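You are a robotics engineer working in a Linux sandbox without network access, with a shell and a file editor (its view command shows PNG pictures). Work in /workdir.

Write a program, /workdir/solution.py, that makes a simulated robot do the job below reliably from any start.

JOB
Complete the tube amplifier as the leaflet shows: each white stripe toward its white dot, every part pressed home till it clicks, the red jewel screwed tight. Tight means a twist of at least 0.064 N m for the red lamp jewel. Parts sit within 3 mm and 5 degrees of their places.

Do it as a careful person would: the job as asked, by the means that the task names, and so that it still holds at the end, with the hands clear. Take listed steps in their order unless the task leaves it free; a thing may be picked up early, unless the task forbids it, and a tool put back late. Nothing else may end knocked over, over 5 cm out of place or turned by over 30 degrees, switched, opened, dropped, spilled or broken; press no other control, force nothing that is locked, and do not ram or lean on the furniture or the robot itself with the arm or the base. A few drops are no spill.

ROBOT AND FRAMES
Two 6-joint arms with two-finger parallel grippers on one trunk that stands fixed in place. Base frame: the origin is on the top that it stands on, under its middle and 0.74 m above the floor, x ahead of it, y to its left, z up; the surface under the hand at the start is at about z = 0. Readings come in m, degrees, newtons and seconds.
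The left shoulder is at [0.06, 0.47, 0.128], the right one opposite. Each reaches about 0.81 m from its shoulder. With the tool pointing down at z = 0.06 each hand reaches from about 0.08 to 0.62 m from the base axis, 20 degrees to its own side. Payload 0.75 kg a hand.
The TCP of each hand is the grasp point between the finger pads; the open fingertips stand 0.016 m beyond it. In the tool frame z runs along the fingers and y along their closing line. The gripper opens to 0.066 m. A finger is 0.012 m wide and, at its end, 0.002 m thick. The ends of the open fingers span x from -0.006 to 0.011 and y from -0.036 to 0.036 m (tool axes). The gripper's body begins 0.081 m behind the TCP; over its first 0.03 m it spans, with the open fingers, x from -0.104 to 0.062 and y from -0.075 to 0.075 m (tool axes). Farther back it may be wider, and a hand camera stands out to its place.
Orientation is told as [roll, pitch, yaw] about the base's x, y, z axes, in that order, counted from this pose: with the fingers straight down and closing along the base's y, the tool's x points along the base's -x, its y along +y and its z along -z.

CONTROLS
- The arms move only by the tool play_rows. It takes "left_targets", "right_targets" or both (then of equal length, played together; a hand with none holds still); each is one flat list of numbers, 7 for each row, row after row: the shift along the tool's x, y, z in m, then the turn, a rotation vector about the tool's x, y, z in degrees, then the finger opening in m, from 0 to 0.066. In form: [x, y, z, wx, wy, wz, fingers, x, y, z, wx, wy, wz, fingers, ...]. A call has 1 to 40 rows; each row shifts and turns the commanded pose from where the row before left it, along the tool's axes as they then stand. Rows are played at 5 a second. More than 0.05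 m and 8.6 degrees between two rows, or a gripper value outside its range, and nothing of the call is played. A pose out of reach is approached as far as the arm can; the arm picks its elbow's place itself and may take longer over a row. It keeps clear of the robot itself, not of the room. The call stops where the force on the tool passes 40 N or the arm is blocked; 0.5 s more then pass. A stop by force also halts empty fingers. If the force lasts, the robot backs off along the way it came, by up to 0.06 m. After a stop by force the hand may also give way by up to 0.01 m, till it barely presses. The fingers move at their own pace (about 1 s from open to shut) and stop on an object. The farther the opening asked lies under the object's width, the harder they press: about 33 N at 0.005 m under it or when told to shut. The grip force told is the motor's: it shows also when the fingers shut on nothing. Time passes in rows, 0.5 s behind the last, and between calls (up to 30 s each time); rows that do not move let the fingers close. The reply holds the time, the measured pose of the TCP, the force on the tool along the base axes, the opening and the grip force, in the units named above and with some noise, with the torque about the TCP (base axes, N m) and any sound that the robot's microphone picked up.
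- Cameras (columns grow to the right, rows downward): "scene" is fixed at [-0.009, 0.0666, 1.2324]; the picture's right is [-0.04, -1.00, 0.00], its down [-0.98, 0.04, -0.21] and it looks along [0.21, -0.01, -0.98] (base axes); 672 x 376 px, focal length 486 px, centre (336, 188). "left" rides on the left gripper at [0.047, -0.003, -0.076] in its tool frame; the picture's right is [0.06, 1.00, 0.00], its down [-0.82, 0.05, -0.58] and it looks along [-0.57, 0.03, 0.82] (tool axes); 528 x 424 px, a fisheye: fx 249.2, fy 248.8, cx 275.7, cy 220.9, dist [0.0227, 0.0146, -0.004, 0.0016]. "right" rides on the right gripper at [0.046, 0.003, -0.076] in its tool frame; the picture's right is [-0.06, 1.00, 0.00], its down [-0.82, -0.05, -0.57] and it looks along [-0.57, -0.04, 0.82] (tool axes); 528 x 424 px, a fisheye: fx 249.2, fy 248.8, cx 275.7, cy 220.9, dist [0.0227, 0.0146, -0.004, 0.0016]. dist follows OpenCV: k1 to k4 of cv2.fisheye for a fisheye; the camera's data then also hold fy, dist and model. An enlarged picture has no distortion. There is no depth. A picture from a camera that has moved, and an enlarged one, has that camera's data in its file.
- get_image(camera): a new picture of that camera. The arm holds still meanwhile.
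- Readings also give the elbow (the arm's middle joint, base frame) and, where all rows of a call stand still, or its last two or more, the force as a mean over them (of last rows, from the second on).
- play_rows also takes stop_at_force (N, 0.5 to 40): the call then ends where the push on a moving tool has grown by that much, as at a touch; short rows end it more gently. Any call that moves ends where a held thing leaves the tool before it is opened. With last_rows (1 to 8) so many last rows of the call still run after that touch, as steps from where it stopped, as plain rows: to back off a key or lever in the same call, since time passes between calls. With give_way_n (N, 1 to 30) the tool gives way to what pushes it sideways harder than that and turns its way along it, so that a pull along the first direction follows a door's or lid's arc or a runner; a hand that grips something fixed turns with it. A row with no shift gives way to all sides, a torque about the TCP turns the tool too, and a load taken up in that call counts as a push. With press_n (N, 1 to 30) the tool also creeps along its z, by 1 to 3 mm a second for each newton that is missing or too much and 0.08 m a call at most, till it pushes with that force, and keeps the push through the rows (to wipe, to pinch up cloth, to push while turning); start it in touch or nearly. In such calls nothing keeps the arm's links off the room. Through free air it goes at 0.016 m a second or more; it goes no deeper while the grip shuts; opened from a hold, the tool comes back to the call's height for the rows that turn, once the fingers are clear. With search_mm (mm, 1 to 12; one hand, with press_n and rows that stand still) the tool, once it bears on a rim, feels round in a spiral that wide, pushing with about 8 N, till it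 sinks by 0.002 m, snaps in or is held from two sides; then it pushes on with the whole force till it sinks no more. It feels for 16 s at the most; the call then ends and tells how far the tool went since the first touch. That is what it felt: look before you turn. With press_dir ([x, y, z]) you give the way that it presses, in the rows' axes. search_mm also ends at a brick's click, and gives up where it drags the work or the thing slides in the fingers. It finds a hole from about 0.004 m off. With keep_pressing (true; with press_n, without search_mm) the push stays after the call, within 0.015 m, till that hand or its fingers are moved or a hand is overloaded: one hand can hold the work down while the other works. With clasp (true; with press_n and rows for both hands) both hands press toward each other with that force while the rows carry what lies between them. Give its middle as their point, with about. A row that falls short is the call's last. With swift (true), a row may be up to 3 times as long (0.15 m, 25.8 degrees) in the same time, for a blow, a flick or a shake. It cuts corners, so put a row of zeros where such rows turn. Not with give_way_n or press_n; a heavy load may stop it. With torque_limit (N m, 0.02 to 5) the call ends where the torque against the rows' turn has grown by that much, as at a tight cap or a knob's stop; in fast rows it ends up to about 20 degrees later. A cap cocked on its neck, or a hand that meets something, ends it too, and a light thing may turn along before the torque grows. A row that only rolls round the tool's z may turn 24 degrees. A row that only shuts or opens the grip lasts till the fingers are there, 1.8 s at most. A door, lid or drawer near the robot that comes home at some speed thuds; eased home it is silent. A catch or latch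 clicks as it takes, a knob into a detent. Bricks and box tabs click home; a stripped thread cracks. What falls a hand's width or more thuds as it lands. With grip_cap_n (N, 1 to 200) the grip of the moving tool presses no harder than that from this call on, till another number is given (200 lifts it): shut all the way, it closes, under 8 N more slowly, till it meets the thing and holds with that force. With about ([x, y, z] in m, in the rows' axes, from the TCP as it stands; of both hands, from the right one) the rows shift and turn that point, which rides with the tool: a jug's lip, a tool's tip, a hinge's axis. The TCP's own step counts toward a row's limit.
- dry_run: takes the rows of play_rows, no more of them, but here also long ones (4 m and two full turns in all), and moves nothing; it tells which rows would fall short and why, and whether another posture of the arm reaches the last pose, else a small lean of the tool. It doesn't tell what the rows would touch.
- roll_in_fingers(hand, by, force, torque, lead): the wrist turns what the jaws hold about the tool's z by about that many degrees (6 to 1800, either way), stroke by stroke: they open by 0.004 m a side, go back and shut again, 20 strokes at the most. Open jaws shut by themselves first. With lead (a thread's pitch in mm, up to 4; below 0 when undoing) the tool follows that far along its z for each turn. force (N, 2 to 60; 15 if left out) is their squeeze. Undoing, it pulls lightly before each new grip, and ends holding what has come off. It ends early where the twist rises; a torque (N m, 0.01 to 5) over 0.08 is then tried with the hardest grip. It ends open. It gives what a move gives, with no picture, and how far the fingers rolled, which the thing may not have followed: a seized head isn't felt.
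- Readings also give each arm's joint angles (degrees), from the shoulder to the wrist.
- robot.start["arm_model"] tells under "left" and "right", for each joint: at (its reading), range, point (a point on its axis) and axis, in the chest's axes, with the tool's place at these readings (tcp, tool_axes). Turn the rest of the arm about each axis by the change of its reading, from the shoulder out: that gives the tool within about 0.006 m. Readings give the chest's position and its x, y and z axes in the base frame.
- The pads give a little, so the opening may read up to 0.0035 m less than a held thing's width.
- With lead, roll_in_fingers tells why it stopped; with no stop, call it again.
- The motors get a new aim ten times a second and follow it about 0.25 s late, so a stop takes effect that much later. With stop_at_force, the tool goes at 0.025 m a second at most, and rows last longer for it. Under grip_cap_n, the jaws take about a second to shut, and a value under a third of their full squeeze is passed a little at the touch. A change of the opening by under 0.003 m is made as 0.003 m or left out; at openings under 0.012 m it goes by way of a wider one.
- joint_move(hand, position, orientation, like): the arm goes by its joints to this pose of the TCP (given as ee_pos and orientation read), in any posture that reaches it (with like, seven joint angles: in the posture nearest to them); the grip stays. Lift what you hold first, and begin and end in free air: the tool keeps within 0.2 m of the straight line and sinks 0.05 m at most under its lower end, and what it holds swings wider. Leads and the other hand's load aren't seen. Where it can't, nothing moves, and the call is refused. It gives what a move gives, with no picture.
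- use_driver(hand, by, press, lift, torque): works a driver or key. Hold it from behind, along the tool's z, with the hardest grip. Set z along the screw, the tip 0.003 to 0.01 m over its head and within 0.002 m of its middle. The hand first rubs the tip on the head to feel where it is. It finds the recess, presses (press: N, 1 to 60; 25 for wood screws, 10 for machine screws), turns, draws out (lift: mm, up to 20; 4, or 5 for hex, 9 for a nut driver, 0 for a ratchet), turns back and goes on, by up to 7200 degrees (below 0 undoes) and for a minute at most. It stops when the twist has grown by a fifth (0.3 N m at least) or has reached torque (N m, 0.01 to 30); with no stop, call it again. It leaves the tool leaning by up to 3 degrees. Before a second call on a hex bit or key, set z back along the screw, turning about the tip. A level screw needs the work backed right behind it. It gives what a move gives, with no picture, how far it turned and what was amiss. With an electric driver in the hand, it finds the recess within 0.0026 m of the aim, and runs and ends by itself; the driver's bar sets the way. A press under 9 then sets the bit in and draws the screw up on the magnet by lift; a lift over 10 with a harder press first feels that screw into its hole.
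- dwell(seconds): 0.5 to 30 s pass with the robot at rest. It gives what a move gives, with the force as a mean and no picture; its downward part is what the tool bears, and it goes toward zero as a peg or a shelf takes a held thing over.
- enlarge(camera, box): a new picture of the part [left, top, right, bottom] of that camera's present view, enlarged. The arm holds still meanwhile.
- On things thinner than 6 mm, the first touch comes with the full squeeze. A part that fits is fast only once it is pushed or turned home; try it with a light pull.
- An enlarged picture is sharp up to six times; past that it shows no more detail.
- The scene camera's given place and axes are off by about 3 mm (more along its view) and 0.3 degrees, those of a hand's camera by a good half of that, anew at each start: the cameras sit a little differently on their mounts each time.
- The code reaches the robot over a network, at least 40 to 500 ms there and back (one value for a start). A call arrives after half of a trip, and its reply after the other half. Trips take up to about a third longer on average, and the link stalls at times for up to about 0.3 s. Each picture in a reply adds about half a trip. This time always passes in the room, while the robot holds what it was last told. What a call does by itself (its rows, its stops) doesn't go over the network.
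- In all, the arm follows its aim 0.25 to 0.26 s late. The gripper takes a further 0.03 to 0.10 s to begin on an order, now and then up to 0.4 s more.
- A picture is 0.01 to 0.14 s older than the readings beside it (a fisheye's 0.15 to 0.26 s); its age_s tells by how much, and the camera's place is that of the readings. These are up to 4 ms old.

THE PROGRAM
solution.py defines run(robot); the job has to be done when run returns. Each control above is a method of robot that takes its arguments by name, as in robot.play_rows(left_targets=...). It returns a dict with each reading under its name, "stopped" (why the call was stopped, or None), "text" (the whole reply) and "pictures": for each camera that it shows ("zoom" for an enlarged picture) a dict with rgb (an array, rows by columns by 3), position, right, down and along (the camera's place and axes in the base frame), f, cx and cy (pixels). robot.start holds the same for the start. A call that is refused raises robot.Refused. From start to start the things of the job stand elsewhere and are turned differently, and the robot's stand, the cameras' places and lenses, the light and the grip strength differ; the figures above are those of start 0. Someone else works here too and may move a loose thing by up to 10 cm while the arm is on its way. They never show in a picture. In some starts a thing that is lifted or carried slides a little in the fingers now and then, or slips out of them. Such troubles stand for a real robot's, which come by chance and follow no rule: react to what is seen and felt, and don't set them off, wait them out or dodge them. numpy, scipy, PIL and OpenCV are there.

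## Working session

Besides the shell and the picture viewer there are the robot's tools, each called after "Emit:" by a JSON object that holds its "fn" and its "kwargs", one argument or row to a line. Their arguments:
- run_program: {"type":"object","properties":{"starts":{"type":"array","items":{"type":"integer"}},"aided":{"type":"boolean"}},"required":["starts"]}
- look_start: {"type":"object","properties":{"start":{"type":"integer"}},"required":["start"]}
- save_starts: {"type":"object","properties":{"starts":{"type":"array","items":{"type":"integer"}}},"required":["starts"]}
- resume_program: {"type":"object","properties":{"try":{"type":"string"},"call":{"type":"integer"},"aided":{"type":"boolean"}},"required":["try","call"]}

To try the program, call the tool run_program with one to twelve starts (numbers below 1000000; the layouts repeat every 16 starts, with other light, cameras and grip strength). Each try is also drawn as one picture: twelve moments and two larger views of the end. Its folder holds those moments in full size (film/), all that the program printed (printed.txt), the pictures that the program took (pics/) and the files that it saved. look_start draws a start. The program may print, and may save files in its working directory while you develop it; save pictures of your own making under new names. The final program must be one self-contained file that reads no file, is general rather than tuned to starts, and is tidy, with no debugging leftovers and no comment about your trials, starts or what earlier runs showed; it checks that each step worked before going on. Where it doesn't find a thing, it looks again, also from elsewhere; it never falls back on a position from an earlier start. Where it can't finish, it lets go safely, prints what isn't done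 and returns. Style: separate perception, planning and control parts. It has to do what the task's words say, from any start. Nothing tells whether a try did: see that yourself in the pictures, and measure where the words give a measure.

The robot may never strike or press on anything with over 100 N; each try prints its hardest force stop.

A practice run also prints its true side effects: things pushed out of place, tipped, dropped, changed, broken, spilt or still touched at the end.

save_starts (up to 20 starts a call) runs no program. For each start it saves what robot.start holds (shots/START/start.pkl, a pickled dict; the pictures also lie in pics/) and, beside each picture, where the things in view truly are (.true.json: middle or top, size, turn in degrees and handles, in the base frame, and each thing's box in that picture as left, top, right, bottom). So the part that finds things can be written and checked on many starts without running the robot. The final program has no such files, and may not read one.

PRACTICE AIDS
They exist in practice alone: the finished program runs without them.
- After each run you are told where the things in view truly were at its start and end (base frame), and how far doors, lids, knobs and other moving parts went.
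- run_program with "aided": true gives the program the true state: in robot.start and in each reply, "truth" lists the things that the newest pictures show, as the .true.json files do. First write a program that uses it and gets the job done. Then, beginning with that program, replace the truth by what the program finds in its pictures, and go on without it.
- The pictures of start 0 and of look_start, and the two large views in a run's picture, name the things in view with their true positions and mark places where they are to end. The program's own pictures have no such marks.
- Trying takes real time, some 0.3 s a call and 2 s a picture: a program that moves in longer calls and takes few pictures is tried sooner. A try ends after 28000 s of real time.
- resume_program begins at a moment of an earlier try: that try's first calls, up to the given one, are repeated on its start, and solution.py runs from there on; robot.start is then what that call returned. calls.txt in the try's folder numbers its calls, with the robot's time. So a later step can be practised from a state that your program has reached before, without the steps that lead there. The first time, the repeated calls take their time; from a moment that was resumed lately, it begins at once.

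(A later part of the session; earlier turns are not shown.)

```bash
cd /workdir; for s in 156 150 153 151 146 158 155; do echo "=== $s"; grep -E "^FILL|^!!|END" runs/027_start$s/log.txt | cut -c1-160; done
```

```text
=== 156
FILL@261 t251 0 blue capacitor 1 attempt 1
FILL@328 t369 1 blue capacitor 2 attempt 1
FILL@392 t462 2 black power tube 1 attempt 1
FILL@432 t518 3 black power tube 2 attempt 1
FILL@513 t639 4 black power tube 3 attempt 1
FILL@578 t737 5 black power tube 4 attempt 1
FILL@645 t836 6 brown rectifier attempt 1
FILL@706 t924 7 small tube 1 attempt 1
FILL@768 t1015 8 small tube 2 attempt 1
FILL@845 t1111 9 small tube 3 attempt 1
FILL@916 t1204 10 tube shield 1 attempt 1
FILL@990 t1322 11 tube shield 2 attempt 1
!! press_on_top@1049 Failed: there is no free way for the right arm
FILL@1049 t1408 11 tube shield 2 attempt 2
!! press_on_top@1049 Failed: there is no free way for the right arm
FILL@1049 t1408 11 tube shield 2 attempt 3
FILL@1084 t1463 12 tube shield 3 attempt 1
FILL@1157 t1558 13 pointer knob 1 attempt 1
FILL@1240 t1663 14 pointer knob 2 attempt 1
FILL@1306 t1743 15 pointer knob 3 attempt 1
FILL@1381 t1838 16 red jewel attempt 1
END t 2093.3 calls 1517 cpu 125.142700157 rss 282
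=== 150
FILL@261 t246 0 blue capacitor 1 attempt 1
!! check@332 Failed: the blue capacitor does not sit right
FILL@332 t362 0 blue capacitor 1 attempt 2
FILL@355 t398 0 blue capacitor 1 attempt 3
FILL@401 t459 1 blue capacitor 2 attempt 1
FILL@466 t560 2 black power tube 1 attempt 1
FILL@507 t614 3 black power tube 2 attempt 1
FILL@574 t727 4 black power tube 3 attempt 1
FILL@659 t848 5 black power tube 4 attempt 1
FILL@740 t961 6 brown rectifier attempt 1
FILL@819 t1069 7 small tube 1 attempt 1
FILL@924 t1232 8 small tube 2 attempt 1
FILL@1008 t1359 9 small tube 3 attempt 1
FILL@1076 t1461 10 tube shield 1 attempt 1
!! check@1146 Failed: the tube shield does not sit right
FILL@1146 t1563 10 tube shield 1 attempt 2
FILL@1203 t1624 11 tube shield 2 attempt 1
FILL@1282 t1741 12 tube shield 3 attempt 1
FILL@1358 t1846 13 pointer knob 1 attempt 1
FILL@1416 t1921 14 pointer knob 2 attempt 1
FILL@1457 t1969 15 pointer knob 3 attempt 1
FILL@1541 t2087 16 red jewel attempt 1
END t 2329.1 calls 1670 cpu 135.466548369 rss 291
=== 153
FILL@269 t232 0 blue capacitor 1 attempt 1
FILL@338 t346 1 blue capacitor 2 attempt 1
!! hand_over@350 Lost: the blue capacitor slipped out of the fingers
FILL@350 t362 1 blue capacitor 2 attempt 2
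FILL@463 t498 2 black power tube 1 attempt 1
FILL@505 t546 3 black power tube 2 attempt 1
FILL@579 t647 4 black power tube 3 attempt 1
FILL@648 t739 5 black power tube 4 attempt 1
FILL@723 t835 6 brown rectifier attempt 1
FILL@791 t928 7 small tube 1 attempt 1
FILL@848 t1003 8 small tube 2 attempt 1
FILL@909 t1089 9 small tube 3 attempt 1
FILL@985 t1214 10 tube shield 1 attempt 1
FILL@1058 t1313 11 tube shield 2 attempt 1
FILL@1135 t1414 12 tube shield 3 attempt 1
FILL@1226 t1542 13 pointer knob 1 attempt 1
FILL@1285 t1614 14 pointer knob 2 attempt 1
!! line_up@1320 Failed: the stripe of the pointer knob was not found
FILL@1320 t1641 14 pointer knob 2 attempt 2
FILL@1352 t1671 15 pointer knob 3 attempt 1
FILL@1395 t1718 16 red jewel attempt 1
END t 2007.0 calls 1555 cpu 139.510896854 rss 320
=== 151
FILL@266 t243 0 blue capacitor 1 attempt 1
FILL@346 t368 1 blue capacitor 2 attempt 1
FILL@416 t470 2 black power tube 1 attempt 1
FILL@453 t508 3 black power tube 2 attempt 1
FILL@535 t632 4 black power tube 3 attempt 1
FILL@612 t758 5 black power tube 4 attempt 1
FILL@697 t880 6 brown rectifier attempt 1
FILL@819 t1065 7 small tube 1 attempt 1
FILL@891 t1164 8 small tube 2 attempt 1
!! insert@957 Failed: the small tube came loose again
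FILL@957 t1257 8 small tube 2 attempt 2
FILL@972 t1272 9 small tube 3 attempt 1
FILL@1050 t1398 10 tube shield 1 attempt 1
FILL@1128 t1512 11 tube shield 2 attempt 1
!! take@1132 Lost: the tube shield is not where it was seen
FILL@1132 t1521 11 tube shield 2 attempt 2
FILL@1268 t1722 12 tube shield 3 attempt 1
FILL@1340 t1812 13 pointer knob 1 attempt 1
FILL@1418 t1915 14 pointer knob 2 attempt 1
FILL@1525 t2054 15 pointer knob 3 attempt 1
FILL@1575 t2106 16 red jewel attempt 1
END t 2450.1 calls 1752 cpu 202.054805922 rss 457
=== 146
FILL@269 t259 0 blue capacitor 1 attempt 1
FILL@329 t387 1 blue capacitor 2 attempt 1
FILL@393 t468 2 black power tube 1 attempt 1
FILL@438 t529 3 black power tube 2 attempt 1
FILL@521 t659 4 black power tube 3 attempt 1
FILL@601 t784 5 black power tube 4 attempt 1
FILL@679 t896 6 brown rectifier attempt 1
FILL@739 t993 7 small tube 1 attempt 1
FILL@798 t1080 8 small tube 2 attempt 1
FILL@871 t1200 9 small tube 3 attempt 1
FILL@936 t1310 10 tube shield 1 attempt 1
FILL@1010 t1414 11 tube shield 2 attempt 1
FILL@1091 t1526 12 tube shield 3 attempt 1
FILL@1174 t1650 13 pointer knob 1 attempt 1
FILL@1215 t1710 14 pointer knob 2 attempt 1
FILL@1292 t1810 15 pointer knob 3 attempt 1
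!! insert@1344 Failed: the pointer knob came loose again
FILL@1344 t1889 15 pointer knob 3 attempt 2
FILL@1360 t1906 16 red jewel attempt 1
END t 2189.9 calls 1521 cpu 139.361282888 rss 291
=== 158
FILL@271 t288 0 blue capacitor 1 attempt 1
FILL@334 t420 1 blue capacitor 2 attempt 1
FILL@395 t513 2 black power tube 1 attempt 1
FILL@449 t587 3 black power tube 2 attempt 1
FILL@535 t729 4 black power tube 3 attempt 1
!! close_on@545 Lost: the fingers did not get round the black power tube
FILL@545 t747 4 black power tube 3 attempt 2
FILL@679 t959 5 black power tube 4 attempt 1
FILL@769 t1094 6 brown rectifier attempt 1
FILL@845 t1215 7 small tube 1 attempt 1
FILL@923 t1331 8 small tube 2 attempt 1
FILL@990 t1441 9 small tube 3 attempt 1
FILL@1078 t1575 10 tube shield 1 attempt 1
FILL@1160 t1705 11 tube shield 2 attempt 1
FILL@1245 t1828 12 tube shield 3 attempt 1
FILL@1318 t1946 13 pointer knob 1 attempt 1
FILL@1380 t2034 14 pointer knob 2 attempt 1
!! take@1385 Lost: the pointer knob is not where it was seen
FILL@1385 t2044 14 pointer knob 2 attempt 2
FILL@1493 t2212 15 pointer knob 3 attempt 1
FILL@1555 t2310 16 red jewel attempt 1
END t 2572.5 calls 1693 cpu 210.961234905 rss 449
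=== 155
FILL@269 t301 0 blue capacitor 1 attempt 1
FILL@327 t417 1 blue capacitor 2 attempt 1
FILL@389 t515 2 black power tube 1 attempt 1
FILL@432 t577 3 black power tube 2 attempt 1
FILL@560 t805 4 black power tube 3 attempt 1
FILL@639 t926 5 black power tube 4 attempt 1
FILL@708 t1026 6 brown rectifier attempt 1
FILL@772 t1138 7 small tube 1 attempt 1
FILL@825 t1218 8 small tube 2 attempt 1
FILL@890 t1320 9 small tube 3 attempt 1
FILL@978 t1456 10 tube shield 1 attempt 1
FILL@1055 t1585 11 tube shield 2 attempt 1
FILL@1130 t1708 12 tube shield 3 attempt 1
FILL@1208 t1836 13 pointer knob 1 attempt 1
FILL@1264 t1917 14 pointer knob 2 attempt 1
FILL@1335 t2000 15 pointer knob 3 attempt 1
FILL@1414 t2117 16 red jewel attempt 1
END t 2416.3 calls 1558 cpu 129.771883285 rss 294
```

```bash
cd /workdir; wc -l src/*.py; cat src/s9_steps.py
```

```text
    30 src/s0_head.py
   184 src/s1_geometry.py
   127 src/s2_job.py
   133 src/s3_kinematics.py
   105 src/s3b_body.py
   186 src/s4_view.py
   267 src/s5_parts.py
   219 src/s5b_search.py
    69 src/s5c_obstacles.py
   437 src/s6_plan.py
   312 src/s7_arm.py
   200 src/s8_observe.py
   423 src/s9_steps.py
  2692 total
# ======================================================================================
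# Control: the steps of the assembly
# ======================================================================================

ATTEMPTS, PECKS, GOOD_SEATING, POOR_SEATING = 14, 7, 3.0, 5.0
HARDEST_PUSH, STROKES, STALLS, SCREWING_GRIP, FULL_GRIP = 36, 36, 4, 20, 200


class Assembler:
    """Takes the parts home one by one, and checks each step."""

    def __init__(self, cell, observer):
        self.cell, self.observer, self.scene, self.planner = cell, observer, cell.scene, cell.planner
        self.heard, self.done, self.lost_at, self.surveys = cell.heard, set(), None, 0

    def left_to_do(self):
        return [seat for seat in SEATS if seat not in self.done]

    def seat_for(self, part):
        return next(seat for seat in self.left_to_do() + SEATS if seat.kind is part.kind)

    def holder(self):
        return next((arm for arm in self.cell.arms if arm.held), None)

    def clicked(self):
        """Whether more has snapped in than popped out in this attempt."""
        return self.heard["snap"] > self.heard["pop"]

    def came_loose(self):
        return self.heard["pop"] > 0 and not self.clicked()

    def assemble(self):
        """Fill the seats in their order, starting over where a step fails."""
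        attempts = Counter()
        while self.left_to_do():
            seat = self.left_to_do()[0]
            attempts[seat] += 1
            if attempts[seat] > ATTEMPTS:
                raise Failed(f"{seat.name}: given up after {ATTEMPTS} attempts")
            self.heard.clear()
            try:
                self.prepare(seat, attempts[seat])
                if not self.heard["pop"]:
                    self.fill(seat)
            except (Failed, self.cell.robot.Refused) as error:
                print(f"{seat.name}: {error}")
                if isinstance(error, Lost):
                    self.lost_at = error.place
            if seat.kind is SHIELD and self.came_loose():
                self.free_tube_under(seat)

    def prepare(self, seat, attempt):
        """Look for what was lost, and clear the hands and the seat of what does not belong there. When
        attempts keep failing, look all over the table, look for the chassis anew, or give up the grasp."""
        if self.lost_at is not None:
            area, self.lost_at = area_round(self.lost_at, 0.14), None
            self.observer.survey(area if attempt % 2 == 0 else TABLE_AREA)
        if attempt % 3 == 0:
            self.observer.follow_chassis(next(arm for arm in self.cell.arms if not arm.held))
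        needed = None if seat in self.scene.seated else seat.kind
        holder = self.holder()
        if holder and (holder.held.kind is not needed or self.scene.in_the_way(seat) or attempt % 5 == 0):
            self.put_down(holder)
        for part in self.scene.in_the_way(seat):
            arm = self.take(self.seat_for(part), [part])
            if part.kind is not needed or self.scene.in_the_way(seat):
                self.put_down(arm)

    def fill(self, seat):
        if seat not in self.scene.seated:
            self.insert(self.regrasp_for(self.holder() or self.take(seat), seat), seat)
        if seat.kind is JEWEL:
            self.screw_tight(seat)
        elif not self.clicked():
            self.press_on_top(seat)
        self.done.add(seat)

    def unseat(self, seat):
        """Count the seat's part as a loose one again."""
        self.scene.loose.append(replace(self.scene.seated.pop(seat), score=1.0, lift=seat.entry + HOVER))
        self.done.discard(seat)

    def free_tube_under(self, seat):
        """A shield has pried its tube loose. So it must come off, and the tube must be pressed home again."""
        self.done -= {tube for tube in SEATS if tube.kind is SMALL_TUBE and pose_gap(tube.pose, seat.pose)[0] < 0.01}
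        if seat in self.scene.seated:
            self.unseat(seat)

    def clear_hands(self):
        """Set down what is still held, and take both arms away from the work."""
        for arm in self.cell.arms:
            for _ in range(3):
                with suppress(Failed, self.cell.robot.Refused):
                    if arm.held:
                        self.put_down(arm)
                    self.cell.park(arm)

    # ---- picking up

    def choose(self, seat, parts):
        """The move to take the one of the parts that suits the seat best, and that part; or None."""
        for tight in (False, True):
            moves = [(self.planner.pick(arm, part, seat, tight), part) for part in parts for arm in self.cell.arms]
            rated = [(move.cost + 3 * part.count_in(self.scene.letdowns) - 10 * min(part.score, SURE_SCORE), move, part)
                     for move, part in moves if move]
            if rated:
                return min(rated, key=lambda item: item[0])[1:]
        return None

    def get_at(self, parts):
        """Set aside a neighbour that may keep the hands from the parts, or else look over the table anew."""
        for part in self.scene.neighbours(parts):
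            if self.choose(self.seat_for(part), [part]):
                self.put_down(self.take(self.seat_for(part), [part]))
                return
        self.surveys += 1
        self.observer.survey(swing=(12, -12, 6, -6)[self.surveys % 4])

    def take(self, seat, parts=None):
        """Pick up a loose part for the seat and return the arm that holds it."""
        parts = parts or [part for part in self.scene.loose if part.kind is seat.kind]
        choice = self.choose(seat, parts)
        if choice is None:
            self.get_at(parts)
            raise Failed(f"no {seat.kind.name} was seen where a hand can take it")
        move, part = choice
        try:
            move = self.approach(move, part, seat)
            self.close_on(move.arm, part, move.pose)
        except Failed:
            self.scene.letdowns.append(copy(part))
            self.planner.failed_moves.append(move)
            raise
        self.scene.loose.remove(part)
        self.lift(move.arm, part.lift)
        if part.lift < APPROACH:
            move.arm.glide(backed_off(move.pose, APPROACH))
        return move.arm

    def approach(self, move, part, seat):
        """Go to a loose part and look at it from close by. Returns the move as it then should be."""
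        arm = move.arm
        for _ in range(2):
            self.cell.make_way(arm, move.pose, backed_off(move.pose, APPROACH))
            arm.set_fingers(move.opening)
            self.cell.travel(arm, backed_off(move.pose, APPROACH))
            if not self.observer.confirm(arm, part):
                raise Lost(f"the {part.kind.name} is not where it was seen", part.middle)
            move = self.planner.pick(arm, part, seat) or self.planner.pick(arm, part, seat, tight=True) or move
            shift, turn = pose_gap(backed_off(move.pose, APPROACH), arm.pose())
            if shift < 0.02 and turn < rad(16):
                break
        else:
            self.cell.travel(arm, backed_off(move.pose, APPROACH))
        arm.set_fingers(move.opening)
        return move

    @staticmethod
    def close_on(arm, part, pose):
        """Slide the open fingers round a part and shut them."""
        arm.glide(backed_off(pose, 0.035))
        arm.settle(backed_off(pose, 0.035), 1.5 * MM, 2)
        arm.glide(backed_off(pose, 0.003), 0.008, free=False)
        if arm.miss(backed_off(pose, 0.003)) < 6 * MM and not arm.bears():
            arm.glide(pose, free=False)
            arm.settle(pose, 3 * MM)
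        opening = arm.opening
        if arm.bears():
            arm.relax(opening)
        if arm.miss(pose) < 4.5 * MM:
            arm.set_fingers(0.0)
            if arm.grips(part.kind):
                arm.hold(part)
                arm.grip = centred_in_fingers(part.kind, arm.grip)
                return
        arm.set_fingers(opening)
        arm.glide(backed_off(pose, APPROACH))
        raise Lost(f"the fingers did not get round the {part.kind.name}", part.middle)

    def lift(self, arm, height):
        """Raise the held part straight up. What sticks is pulled harder and harder, and at last let go."""
        start = arm.pose()
        arm.glide(shifted(start, 0.009 * UP), free=False)
        for _ in range(14):
            if arm.height_over(start) > 0.003:
                arm.glide(shifted(start, UP * max(height, 0.012)), 0.007, free=False)
                return
            if arm.push() < -HARDEST_PUSH or arm.lean(-3, arm.pose())["stopped"]:
                break
        arm.relax(open_for(arm.held.kind, 0.01))
        self.scene.loose.append(self.let_go(arm, arm.opening, APPROACH))
        raise Failed("the part does not come free")

    # ---- changing the grasp

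    def regrasp_for(self, arm, seat):
        """Pass the part on or set it down till a hand holds it so that it can go home."""
        for _ in range(5):
            move = self.planner.seating(arm, seat)
            if move and move.cost < GOOD_SEATING:
                return arm
            moves = self.planner.handover(arm, seat)
            if move and move.cost < (moves[0].cost if moves else POOR_SEATING):
                return arm
            if moves:
                arm = self.hand_over(*moves)
            else:
                self.put_down(arm)
                arm = self.take(seat)
        raise Failed(f"no way was found to hold the {seat.kind.name} for its seat")

    def hand_over(self, give, take):
        """Pass the held part to the other hand. Returns the arm that then holds it."""
        giver, taker = give.arm, take.arm
        grasp = inverse(give.pose @ giver.grip) @ take.pose
        self.cell.make_way(giver, give.pose)
        self.cell.travel(giver, give.pose)
        taker.set_fingers(take.opening)
        before = giver.carried().pose
        self.cell.travel(taker, backed_off(before @ grasp, APPROACH))
        seen = self.observer.measure_held(giver)
        if pointing(seen) @ pointing(before) < 0.9:
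            return giver
        unrolled = frame(axes_from(pointing(seen), axes(before)[:, 0]), place(seen))
        try:
            self.close_on(taker, replace(giver.held, pose=seen), unrolled @ grasp)
        except Lost as error:
            raise Failed(error) from error
        self.let_go(giver, open_for(giver.held.kind), APPROACH)
        self.observer.measure_held(taker)
        return taker

    def put_down(self, arm):
        move = self.planner.put_down(arm)
        if move is None:
            raise Failed(f"there is no free place for the {arm.held.kind.name}")
        self.cell.make_way(arm, move.pose)
        self.cell.travel(arm, shifted(move.pose, 0.03 * UP))
        arm.glide(shifted(move.pose, -0.001 * UP), 0.006, free=False)
        self.scene.loose.append(replace(arm.carried(), lift=Part.lift))
        self.let_go(arm, move.opening, APPROACH)

    @staticmethod
    def let_go(arm, opening, distance):
        part, arm.held = arm.carried(), None
        arm.set_fingers(opening)
        arm.glide(backed_off(arm.pose(), distance), 0.008, free=False)
        return part

    # ---- seating

    def watch(self, arm, part):
        """Bring the other hand's camera to where it sees the part at this arm's fingers."""
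        spotter = self.cell.other(arm)
        view = self.planner.watch(spotter, part)
        if view is None:
            raise Failed("the other hand cannot get a view of the seat")
        spotter.set_fingers(WIDE_OPEN)
        self.cell.travel(spotter, view.pose)

    def line_up(self, arm, seat):
        """Hold the part over its seat, upright and with the stripe toward the dot. Tells whether the
        grasp allows that."""
        part, watched = arm.held, False
        for _ in range(8):
            move = self.planner.seating(arm, seat)
            if move is None:
                return False
            arm.carried().roll_to(arm.pose() @ inverse(move.pose) @ seat.pose)
            arm.hold(part)
            hover = shifted(move.pose, UP * (seat.entry + HOVER))
            if arm.miss(hover) > 0.01:
                if not watched:
                    self.cell.make_way(arm, hover)
                self.cell.travel(arm, hover)
            arm.settle(hover, 1.5 * MM, 2)
            if not watched or self.cell.parked(self.cell.other(arm)):
                self.watch(arm, arm.carried())
                watched = True
            before = arm.grip
            self.observer.measure_held(arm)
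            shift, turn = pose_gap(before, arm.grip)
            if (part.stripe_seen or part.kind.stripe is None) and shift < 4 * MM and turn < rad(12):
                return True
        raise Failed(f"the stripe of the {part.kind.name} was not found")

    def insert(self, arm, seat):
        """Take the held part home and let go of it. If it does not go in, it is drawn out again."""
        if not self.line_up(arm, seat):
            arm = self.regrasp_for(arm, seat)
            if not self.line_up(arm, seat):
                raise Failed(f"the {seat.kind.name} cannot go home in this grasp")
        home, opening = seat.pose @ inverse(arm.grip), open_for(seat.kind, 0.01)
        try:
            self.feel_in(arm, seat, home)
            self.press(arm, seat.push, home)
            if self.came_loose() or not (self.clicked() or seat.kind.stands):
                raise Failed(f"the {seat.kind.name} did not click home")
        except Failed:
            if arm.held:
                arm.relax(0.0)
                self.lift(arm, seat.entry + HOVER - arm.height_over(home))
            raise
        fall = max(arm.height_over(home) - 0.004, 0.0)
        part = self.scene.seated[seat] = replace(arm.carried(), pose=shifted(arm.carried().pose, -fall * UP))
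        if seat.push:
            arm.relax(0.0 if seat.kind.short else opening)
        self.let_go(arm, opening, 0.045 + fall)
        self.check(arm, seat)
        if self.came_loose():
            raise Failed(f"the {part.kind.name} came loose again")

    def feel_in(self, arm, seat, home):
        """Lower the part gently till it rests deep in its seat. Where it is caught higher up, it is
        raised and tried again a little to the side."""
        for peck in range(PECKS):
            aim = shifted(home, seat.play * np.sqrt(max(peck - 1, 0) / (PECKS - 2)) * level_directions(2.4 * peck))
            arm.poise(shifted(aim, UP * (seat.entry + 0.004)), 8)
            arm.sink(aim)
            if arm.height_over(aim) < seat.deep or self.heard["pop"]:
                return
        raise Failed(f"the {seat.kind.name} did not go into its seat")

    def press(self, arm, limit, home):
        """Bear down harder and harder till something is heard, the push is at its limit or the grip slips."""
        last = arm.pose()
        for _ in range(14):
            if self.heard or arm.push() > limit - 1 or arm.height_over(home) < -0.004:
                break
            since, last = last, arm.pose()
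            if arm.lean(np.clip(0.8 * (limit - arm.push()), 2, 4), since)["stopped"]:
                break

    def press_on_top(self, seat):
        """Press a part that stands in its seat home with the fingertips."""
        move = self.planner.top_press(seat)
        if move is None:
            raise Failed(f"there is no room to press the {seat.kind.name}")
        arm, proud = move.arm, place(self.scene.seated[seat].pose)[2] - place(seat.pose)[2]
        self.cell.make_way(arm, move.pose)
        arm.set_fingers(move.opening)
        self.cell.travel(arm, shifted(move.pose, (proud + 0.02) * UP))
        arm.poise(shifted(move.pose, (proud + 0.006) * UP), 3)
        arm.sink(move.pose)
        if arm.height_over(move.pose) < proud + 0.003:
            self.press(arm, HARDEST_PUSH, move.pose)
        arm.glide(shifted(move.pose, 0.03 * UP), free=False)
        if not self.heard["snap"]:
            self.unseat(seat)
        if not self.clicked():
            raise Failed(f"the {seat.kind.name} did not click home")

    def check(self, arm, seat):
        """See that the part that was just let go stands in its seat, with its stripe toward the dot."""
        part, leeway = self.scene.seated[seat], 3 * MM if self.clicked() else min(seat.deep, 9 * MM)
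        for _ in range(2):
            score = self.observer.measure_at_rest(part, arm)
            if not part.stripe_seen:
                part.roll_to(seat.pose)
            shift, turn = pose_gap(part.pose, seat.pose)
            if score > 0.25 and shift < leeway and turn < rad(6 if seat.kind is JEWEL else 4):
                return
        self.unseat(seat)
        raise Failed(f"the {part.kind.name} does not sit right")

    # ---- screwing

    def screw_tight(self, seat):
        """Turn the jewel stroke by stroke till it is down and stands up to the twist several times running."""
        plan = self.planner.stroke(seat)
        if plan is None:
            raise Failed("there is no room to turn the jewel")
        (arm, poses), opening = plan, open_for(seat.kind, 0.01)
        self.cell.make_way(arm, *poses)
        arm.set_fingers(opening)
        self.cell.travel(arm, backed_off(poses[0], 0.03))
        arm.limit_grip(SCREWING_GRIP)
        try:
            stalls = 0
            for _ in range(STROKES):
                stalls = stalls + 1 if self.stroke(arm, seat, poses, opening) else 0
                if stalls == STALLS:
                    break
        finally:
            arm.set_fingers(opening)
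            arm.limit_grip(FULL_GRIP)
            arm.glide(backed_off(arm.pose(), 0.045), 0.008, free=False)
        jewel = self.scene.seated[seat]
        jewel.pose = seat.pose
        self.watch(arm, jewel)
        self.observer.measure_at_rest(jewel, arm)
        if stalls < STALLS or place(jewel.pose)[2] > place(seat.pose)[2] + 1.5 * MM:
            raise Failed("the jewel is not tight yet")

    @staticmethod
    def stroke(arm, seat, poses, opening):
        """Grip, turn and let go. Tells whether the twist stopped the turn."""
        if arm.adrift:
            arm.anchor()
        arm.glide(poses[0], 0.008, free=False)
        arm.settle(poses[0], 1.5 * MM, 2)
        arm.set_fingers(0.0)
        if not arm.grips(seat.kind):
            raise Failed(f"the fingers did not get round the {seat.kind.name}")
        reply = arm.follow(arm.kin.joints_for(poses[1:]), free=False, torque_limit=2 * JEWEL_TWIST)
        arm.set_fingers(opening)
        return "torque" in (reply["stopped"] or "")


def run(robot):
    cell = Cell(robot)
    observer = Observer(cell)
    assembler = Assembler(cell, observer)
    try:
        for arm in cell.arms:
            observer.calibrate(arm)
        observer.first_survey()
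        assembler.assemble()
    except (Failed, robot.Refused) as error:
        print(error)
    assembler.clear_hands()
    missing = [seat.name for seat in assembler.left_to_do()]
    print("Not done: " + ", ".join(missing) if missing else "The amplifier is complete.")
```

```bash
cd /workdir; ls runs/027_start156 | head -30; cat src/s0_head.py src/s1_geometry.py src/s2_job.py
```

```text
calls.txt
film
film.png
log.txt
ov
pics
printed.txt
solution.py
st
"""Assemble the tube amplifier with two arms.

The file has four parts: the description of the job, perception, planning and control.
Places are given in the chassis frame: its origin is on the table under the middle of the
chassis, x points from the knobs to the transformers, y to the left and z up. Lengths are
in metres, joint angles in degrees and all other angles in radians.
"""
import re
from collections import Counter
from contextlib import suppress
from copy import copy
from dataclasses import dataclass, field, replace
from functools import cache, cached_property, lru_cache, partial

import cv2
import numpy as np
from scipy import ndimage
from scipy.linalg import block_diag
from scipy.optimize import least_squares
from scipy.sparse.csgraph import dijkstra
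from scipy.spatial import ConvexHull
from scipy.spatial.transform import Rotation

cv2.setNumThreads(1)


class Failed(Exception):
    """A step did not work; the message tells why."""


# ======================================================================================
# Geometry. Poses are 4 x 4 matrices; most helpers also take whole stacks of them.
# ======================================================================================

X_AXIS, Y_AXIS, UP = np.eye(3)
TOOL_DOWN = np.diag([-1.0, 1.0, -1.0])
MM = 0.001
rad = np.radians


def rot_about(axis, angle):
    i, j = (axis + 1) % 3, (axis + 2) % 3
    turn = np.zeros((*np.shape(angle), 3, 3))
    turn[..., axis, axis] = 1
    turn[..., i, i] = turn[..., j, j] = np.cos(angle)
    turn[..., j, i] = np.sin(angle)
    turn[..., i, j] = -turn[..., j, i]
    return turn


rot_x, rot_y, rot_z = (partial(rot_about, axis) for axis in range(3))


def rot(vector):
    return Rotation.from_rotvec(np.array(vector, float)).as_matrix()


def rot_vector(matrix):
    return Rotation.from_matrix(matrix).as_rotvec()


def turned(rotation, vector):
    return (rotation @ np.asarray(vector, float)[..., None])[..., 0]


def frame(rotation=np.eye(3), position=(0, 0, 0)):
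    position = np.asarray(position, float)
    pose = np.zeros((*np.broadcast_shapes(rotation.shape[:-2], position.shape[:-1]), 4, 4))
    pose[..., :3, :3], pose[..., :3, 3], pose[..., 3, 3] = rotation, position, 1
    return pose


def place(pose):
    return pose[..., :3, 3]


def axes(pose):
    return pose[..., :3, :3]


def pointing(pose):
    return pose[..., :3, 2]


def inverse(pose):
    back = np.swapaxes(axes(pose), -1, -2)
    return frame(back, -turned(back, place(pose)))


def transform(pose, points):
    """One point or a list of points, carried by one pose or by each of a stack."""
    points = np.asarray(points, float)
    if points.ndim == 1:
        return axes(pose) @ points + place(pose)
    return points @ np.swapaxes(axes(pose), -1, -2) + place(pose)[..., None, :]


def shifted(pose, shift):
    return frame(axes(pose), place(pose) + shift)


def backed_off(pose, distance):
    return shifted(pose, -distance * pointing(pose))


def nudged(pose, step, about):
    """The pose turned by step[:3] about a point and shifted by step[3:]."""
    turn = rot(step[:3])
    return frame(turn @ axes(pose), turn @ (place(pose) - about) + about + step[3:])


def length(vector):
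    return np.linalg.norm(vector, axis=-1)


def dot(a, b):
    return np.sum(a * b, -1)


def unit(vector):
    return vector / (length(vector)[..., None] + 1e-12)


def angle_between(a, b):
    return np.arccos(np.clip(dot(unit(a), unit(b)), -1, 1))


def axes_from(z_axis, x_hint):
    """Right-handed axes with the given z and an x as near to the hint as can be."""
    z = unit(np.asarray(z_axis, float))
    y = unit(np.cross(z, x_hint + np.array([1e-6, 2e-6, 3e-6])))
    return np.stack([np.cross(y, z), y, np.broadcast_to(z, y.shape)], -1)


def pose_gap(a, b):
    """Distance and angle between two poses."""
    cosine = (np.sum(axes(a) * axes(b), (-1, -2)) - 1) / 2
    return length(place(a) - place(b)), np.arccos(np.clip(cosine, -1, 1))


def straight_line(start, end, step, turn_step=rad(6)):
    """Poses from after the start up to the end, evenly spaced."""
    shift, turn = place(end) - place(start), rot_vector(axes(start).T @ axes(end))
    count = max(1, int(np.ceil(max(length(shift) / step, length(turn) / turn_step))))
    share = np.arange(1, count + 1)[:, None] / count
    return frame(axes(start) @ rot(turn * share), place(start) + shift * share)


def level_directions(angles):
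    return np.stack([np.cos(angles), np.sin(angles), np.zeros(np.shape(angles))], -1)


def circle(centre, radius, count):
    """Points of a level circle with their outward normals."""
    normals = level_directions(np.arange(count) * 2 * np.pi / count)
    return np.asarray(centre) + radius * normals, normals


def grid(*values):
    """Every combination of the given values, one in each row."""
    return np.stack(np.meshgrid(*values, indexing="ij"), -1).reshape(-1, len(values))


class Solid:
    """A convex body, given by its corners."""

    def __init__(self, corners, planes=None):
        self.corners = np.asarray(corners, float)
        self.planes = np.unique(ConvexHull(self.corners).equations.round(7), axis=0) if planes is None else planes
        self.low, self.high = self.corners.min(0), self.corners.max(0)

    @staticmethod
    def box(xs, ys, zs):
        return Solid(grid(xs, ys, zs))

    @staticmethod
    def turned_on_lathe(profile, at=(0, 0), sides=16):
        """The body round an upright axis with the given (height, radius) corners."""
        return Solid(np.concatenate([circle((*at, z), r, sides)[0] for z, r in profile]))

    @staticmethod
    def around(points):
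        """A body with 26 faces that holds all the points."""
        normals = unit(np.delete(grid(*[(-1, 0, 1)] * 3), 13, 0))
        return Solid(points, np.c_[normals, -(points @ normals.T).max(0)])

    def moved(self, pose):
        normals = self.planes[:, :3] @ axes(pose).T
        return Solid(transform(pose, self.corners), np.c_[normals, self.planes[:, 3] - normals @ place(pose)])

    def shrunk(self, margin):
        return Solid(self.corners, self.planes + [0, 0, 0, margin])

    def distance(self, points):
        """A lower bound of the points' distance; negative inside."""
        return (self.planes[:, :3] @ points.T + self.planes[:, 3:]).max(0)

    def hides(self, points, eye, margin=0.0):
        """Which points cannot be seen from the eye for this body, grown by the margin."""
        near = self.planes[:, :3] @ points.T + self.planes[:, 3:] - margin
        far = (self.planes[:, :3] @ eye + self.planes[:, 3] - margin)[:, None]
        crossing = near / np.where(near == far, 1e-12, near - far)
        enters = np.where(near > 0, np.where(far > 0, 2, crossing), 0).max(0)
        leaves = np.where((near <= 0) & (far > 0), crossing, 1).min(0)
        return enters < leaves


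def hidden(solids, points, eye, margin=0.0):
    out = np.zeros(len(points), bool)
    for solid in solids:
        out |= solid.hides(points, eye, margin)
    return out


# ======================================================================================
# The job: the kit and its parts, measured on the things themselves
# ======================================================================================

BOARD_TOP, DECK = 0.009, 0.057
BOARD_AREA, DECK_AREA = np.array([[-0.152, -0.42], [0.128, 0.42]]), np.array([[-0.105, -0.18], [0.105, 0.18]])
DECK_MIDDLE = np.array([0.0, 0.0, DECK])
CAPACITOR_SOCKETS = [(0.07, y) for y in (-0.011, -0.065)]
OCTAL_SOCKETS = [(-0.004, y) for y in (0.143, 0.077, 0.011, -0.055, -0.136)]
NOVAL_SOCKETS = [(-0.069, y) for y in (0.149, 0.095, 0.041)]
KNOB_SHAFTS = [(-0.066, y) for y in (-0.013, -0.059, -0.105)]
LAMP_POST = (-0.072, -0.157)
OCTAL_TOP, NOVAL_TOP = DECK + 0.0127, DECK + 0.007
SHAFT_TOP, POST_TOP = DECK + 0.015, DECK + 0.0125
WHITE_DOTS = ([(-0.025, y) for _, y in OCTAL_SOCKETS] + [(-0.088, y) for _, y in NOVAL_SOCKETS]
              + [(-0.084, y) for _, y in KNOB_SHAFTS])


def transformer(right, left, top):
    return Solid(np.r_[grid((0.055, 0.085), (right, left), (DECK, top)),
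                       grid((0.042, 0.098), (right + 0.003, left - 0.003), (DECK, top - 0.008))])


def stubs(places, radius, top):
    return [Solid.turned_on_lathe([(0, radius), (top, radius)], at, sides=12) for at in places]


CHASSIS = [Solid.box(*DECK_AREA.T, (0, DECK)), transformer(0.11, 0.172, 0.119),
           transformer(0.034, 0.096, 0.119), transformer(-0.172, -0.1, 0.129)]
FITTINGS = (stubs(CAPACITOR_SOCKETS + OCTAL_SOCKETS, 0.016, OCTAL_TOP) + stubs(NOVAL_SOCKETS, 0.0115, NOVAL_TOP)
            + stubs(KNOB_SHAFTS, 0.003, SHAFT_TOP) + stubs([LAMP_POST], 0.005, POST_TOP))
BOARD = ([Solid.box(*BOARD_AREA.T, (-0.01, BOARD_TOP))]
         + stubs([(0.078, 0.246), (-0.012, 0.246), (-0.012, 0.316), (-0.012, 0.386), (-0.102, 0.386)], 0.02, 0.024)
         + stubs([(-0.102, 0.246), (-0.102, 0.316)], 0.016, 0.022)
         + stubs([(-0.117, y) for y in (-0.244, -0.314, -0.384)], 0.016, 0.018))


def within(area, points):
    return np.all((points[..., :2] > area[0]) & (points[..., :2] < area[1]), -1)


def ground_height(points):
    """The height of the table, the board or the deck under the points."""
    return np.where(within(DECK_AREA, points), DECK, within(BOARD_AREA, points) * BOARD_TOP)


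class Kind:
    """A kind of part: a body round its z axis, with z = 0 at the end that goes in first.

    Sizes are given in millimetres as (height, radius) pairs. `opaque` and `glass` are lists of
    convex outlines; `rims` are the circles that show as edges; `tints` name the colours of some
    stretches of the surface; `stripe` runs along the side that faces the part's x axis. The
    fingers may hold it between the two heights `holds`, where it is `width` wide.
    """

    def __init__(self, name, opaque, glass=(), *, rims, tints, holds, width, stripe=None, stands=False):
        self.name, self.holds, self.width, self.stands = name, np.array(holds) * MM, width * MM, stands
        self.outlines = [np.array(o) * MM for o in (*opaque, *glass)]
        self.solids = [Solid.turned_on_lathe(o, sides=24) for o in self.outlines]
        self.opaque, self.domed = self.solids[:len(opaque)], bool(glass)
        self.rims = np.array(rims) * MM
        self.tints = {tint: np.array(stretch) * MM for tint, stretch in tints.items()}
        self.stripe = None if stripe is None else np.array(stripe) * MM
        self.height, self.radius = np.concatenate(self.outlines).max(0)
        self.middle, self.short = UP * self.height / 2, self.height < 0.03


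OCTAL_BASE, OCTAL_STRIPE = [[(0, 2.8), (1.2, 4), (13, 4)], [(13, 16), (35, 16)]], [(14, 16.2), (33, 16.2)]
CAPACITOR = Kind("blue capacitor", [[(0, 5.1), (1, 6), (11, 6)], [(11, 16), (67, 16)]],
                 rims=[(0, 5.1), (11, 16), (18, 16.2), (20, 16.2), (58, 16.2), (60, 16.2), (67, 16), (67.2, 13.3)],
                 tints={"blue": [(23, 16), (55, 16)]}, holds=(19, 54), width=32)
POWER_TUBE = Kind("black power tube", OCTAL_BASE, [[(35, 14.5), (85, 14.5), (89, 13), (91.3, 10), (93, 4)]],
                  rims=[(13, 16), (35, 16), (45, 13.2), (77.5, 13.2)],
                  tints={"black": [(15, 16), (33, 16)]}, holds=(42, 76), width=29, stripe=OCTAL_STRIPE)
RECTIFIER = Kind("brown rectifier", OCTAL_BASE, [[(35, 17.5), (98, 17.5), (102.5, 15.6), (105.3, 12), (107, 5)]],
                 rims=[(13, 16), (35, 16), (47, 16), (88.5, 16)],
                 tints={"brown": [(15, 16), (33, 16)]}, holds=(43, 88), width=35, stripe=OCTAL_STRIPE)
SMALL_TUBE = Kind("small tube", [[(6.2, 10.3), (10.2, 10.3)]],
                  [[(10.2, 10.3), (50.5, 10.3), (53.5, 9), (55.3, 6.5), (56.5, 3)]],
                  rims=[(6.2, 10.2), (10.2, 10.2), (17.5, 8.8), (44, 8.8)],
                  tints={"dusky": [(20, 3), (42, 3)], "cream": [(7.2, 10.3), (9.2, 10.3)]},
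                  holds=(12, 42), width=20.6, stripe=[(11.3, 10.6), (24, 10.6)])
SHIELD = Kind("tube shield", [[(0, 13.5), (59.8, 13.5)], [(59.8, 13), (62, 13)]],
              rims=[(0, 13.5), (0, 11.5), (59.9, 13.2), (62, 13), (62, 5.9)],
              tints={"grey": [(4, 13.5), (58, 13.5), (62, 13), (62, 7)]}, holds=(8, 50), width=27, stands=True)
KNOB = Kind("pointer knob", [[(0, 12.9), (15.6, 12.9)], [(15.6, 12.05), (18.9, 12.05)]],
            rims=[(0, 12.9), (0, 3.5), (15.6, 12.9), (18.9, 12.05)],
            tints={"black": [(0, 6), (0, 12.9), (15.6, 12.9), (18.9, 12.05), (18.9, 4)]},
            holds=(9.5, 9.5), width=25.8, stripe=[(19.3, 12), (19.3, 2)], stands=True)
JEWEL = Kind("red jewel", [[(0, 10.2), (13, 10.2)], [(13, 8.5), (15.8, 8), (18.2, 6.6), (20.1, 4.6), (21.3, 2)]],
             rims=[(0, 10.2), (0, 6), (13, 10.2), (13, 8.5)], tints={"red": [(14, 8.5), (18.2, 6.6), (21.3, 2)]},
             holds=(9.5, 9.5), width=20.2, stands=True)


@dataclass(eq=False)
class Seat:
    """Where a part is at home. On its way down it may be caught from `entry` over home on, and it is
    surely in at `deep`. It is tried up to `play` to the side, and pushed in the grip with up to `push`
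    newtons."""
    name: str
    kind: Kind
    pose: np.ndarray
    entry: float
    deep: float
    play: float
    push: float


def seats(kind, places, above_deck, entry, deep=3.5, play=1.8, push=34):
    """Seats from sizes in millimetres. Every white dot lies on the -x side of its seat."""
    return [Seat(f"{kind.name} {number}" if len(places) > 1 else kind.name, kind,
                 frame(rot_z(np.pi), (x, y, DECK + above_deck * MM)), entry * MM, deep * MM, play * MM, push)
            for number, (x, y) in enumerate(places, 1)]


# In the leaflet's order.
SEATS = (seats(CAPACITOR, CAPACITOR_SOCKETS, 0.8, entry=11.2, deep=9.3)
         + seats(POWER_TUBE, OCTAL_SOCKETS[:4], -0.7, entry=13.4)
         + seats(RECTIFIER, OCTAL_SOCKETS[4:], -0.7, entry=13.4)
         + seats(SMALL_TUBE, NOVAL_SOCKETS, 1.7, entry=6.8)
         + seats(SHIELD, NOVAL_SOCKETS, 0.0, entry=58, deep=40, play=1.2, push=0)
         + seats(KNOB, KNOB_SHAFTS, -0.6, entry=15.5, push=24)
         + seats(JEWEL, [LAMP_POST], 0.0, entry=12.5, deep=6, push=0))
KIT = Counter(seat.kind for seat in SEATS)
JEWEL_TWIST = 0.064
```

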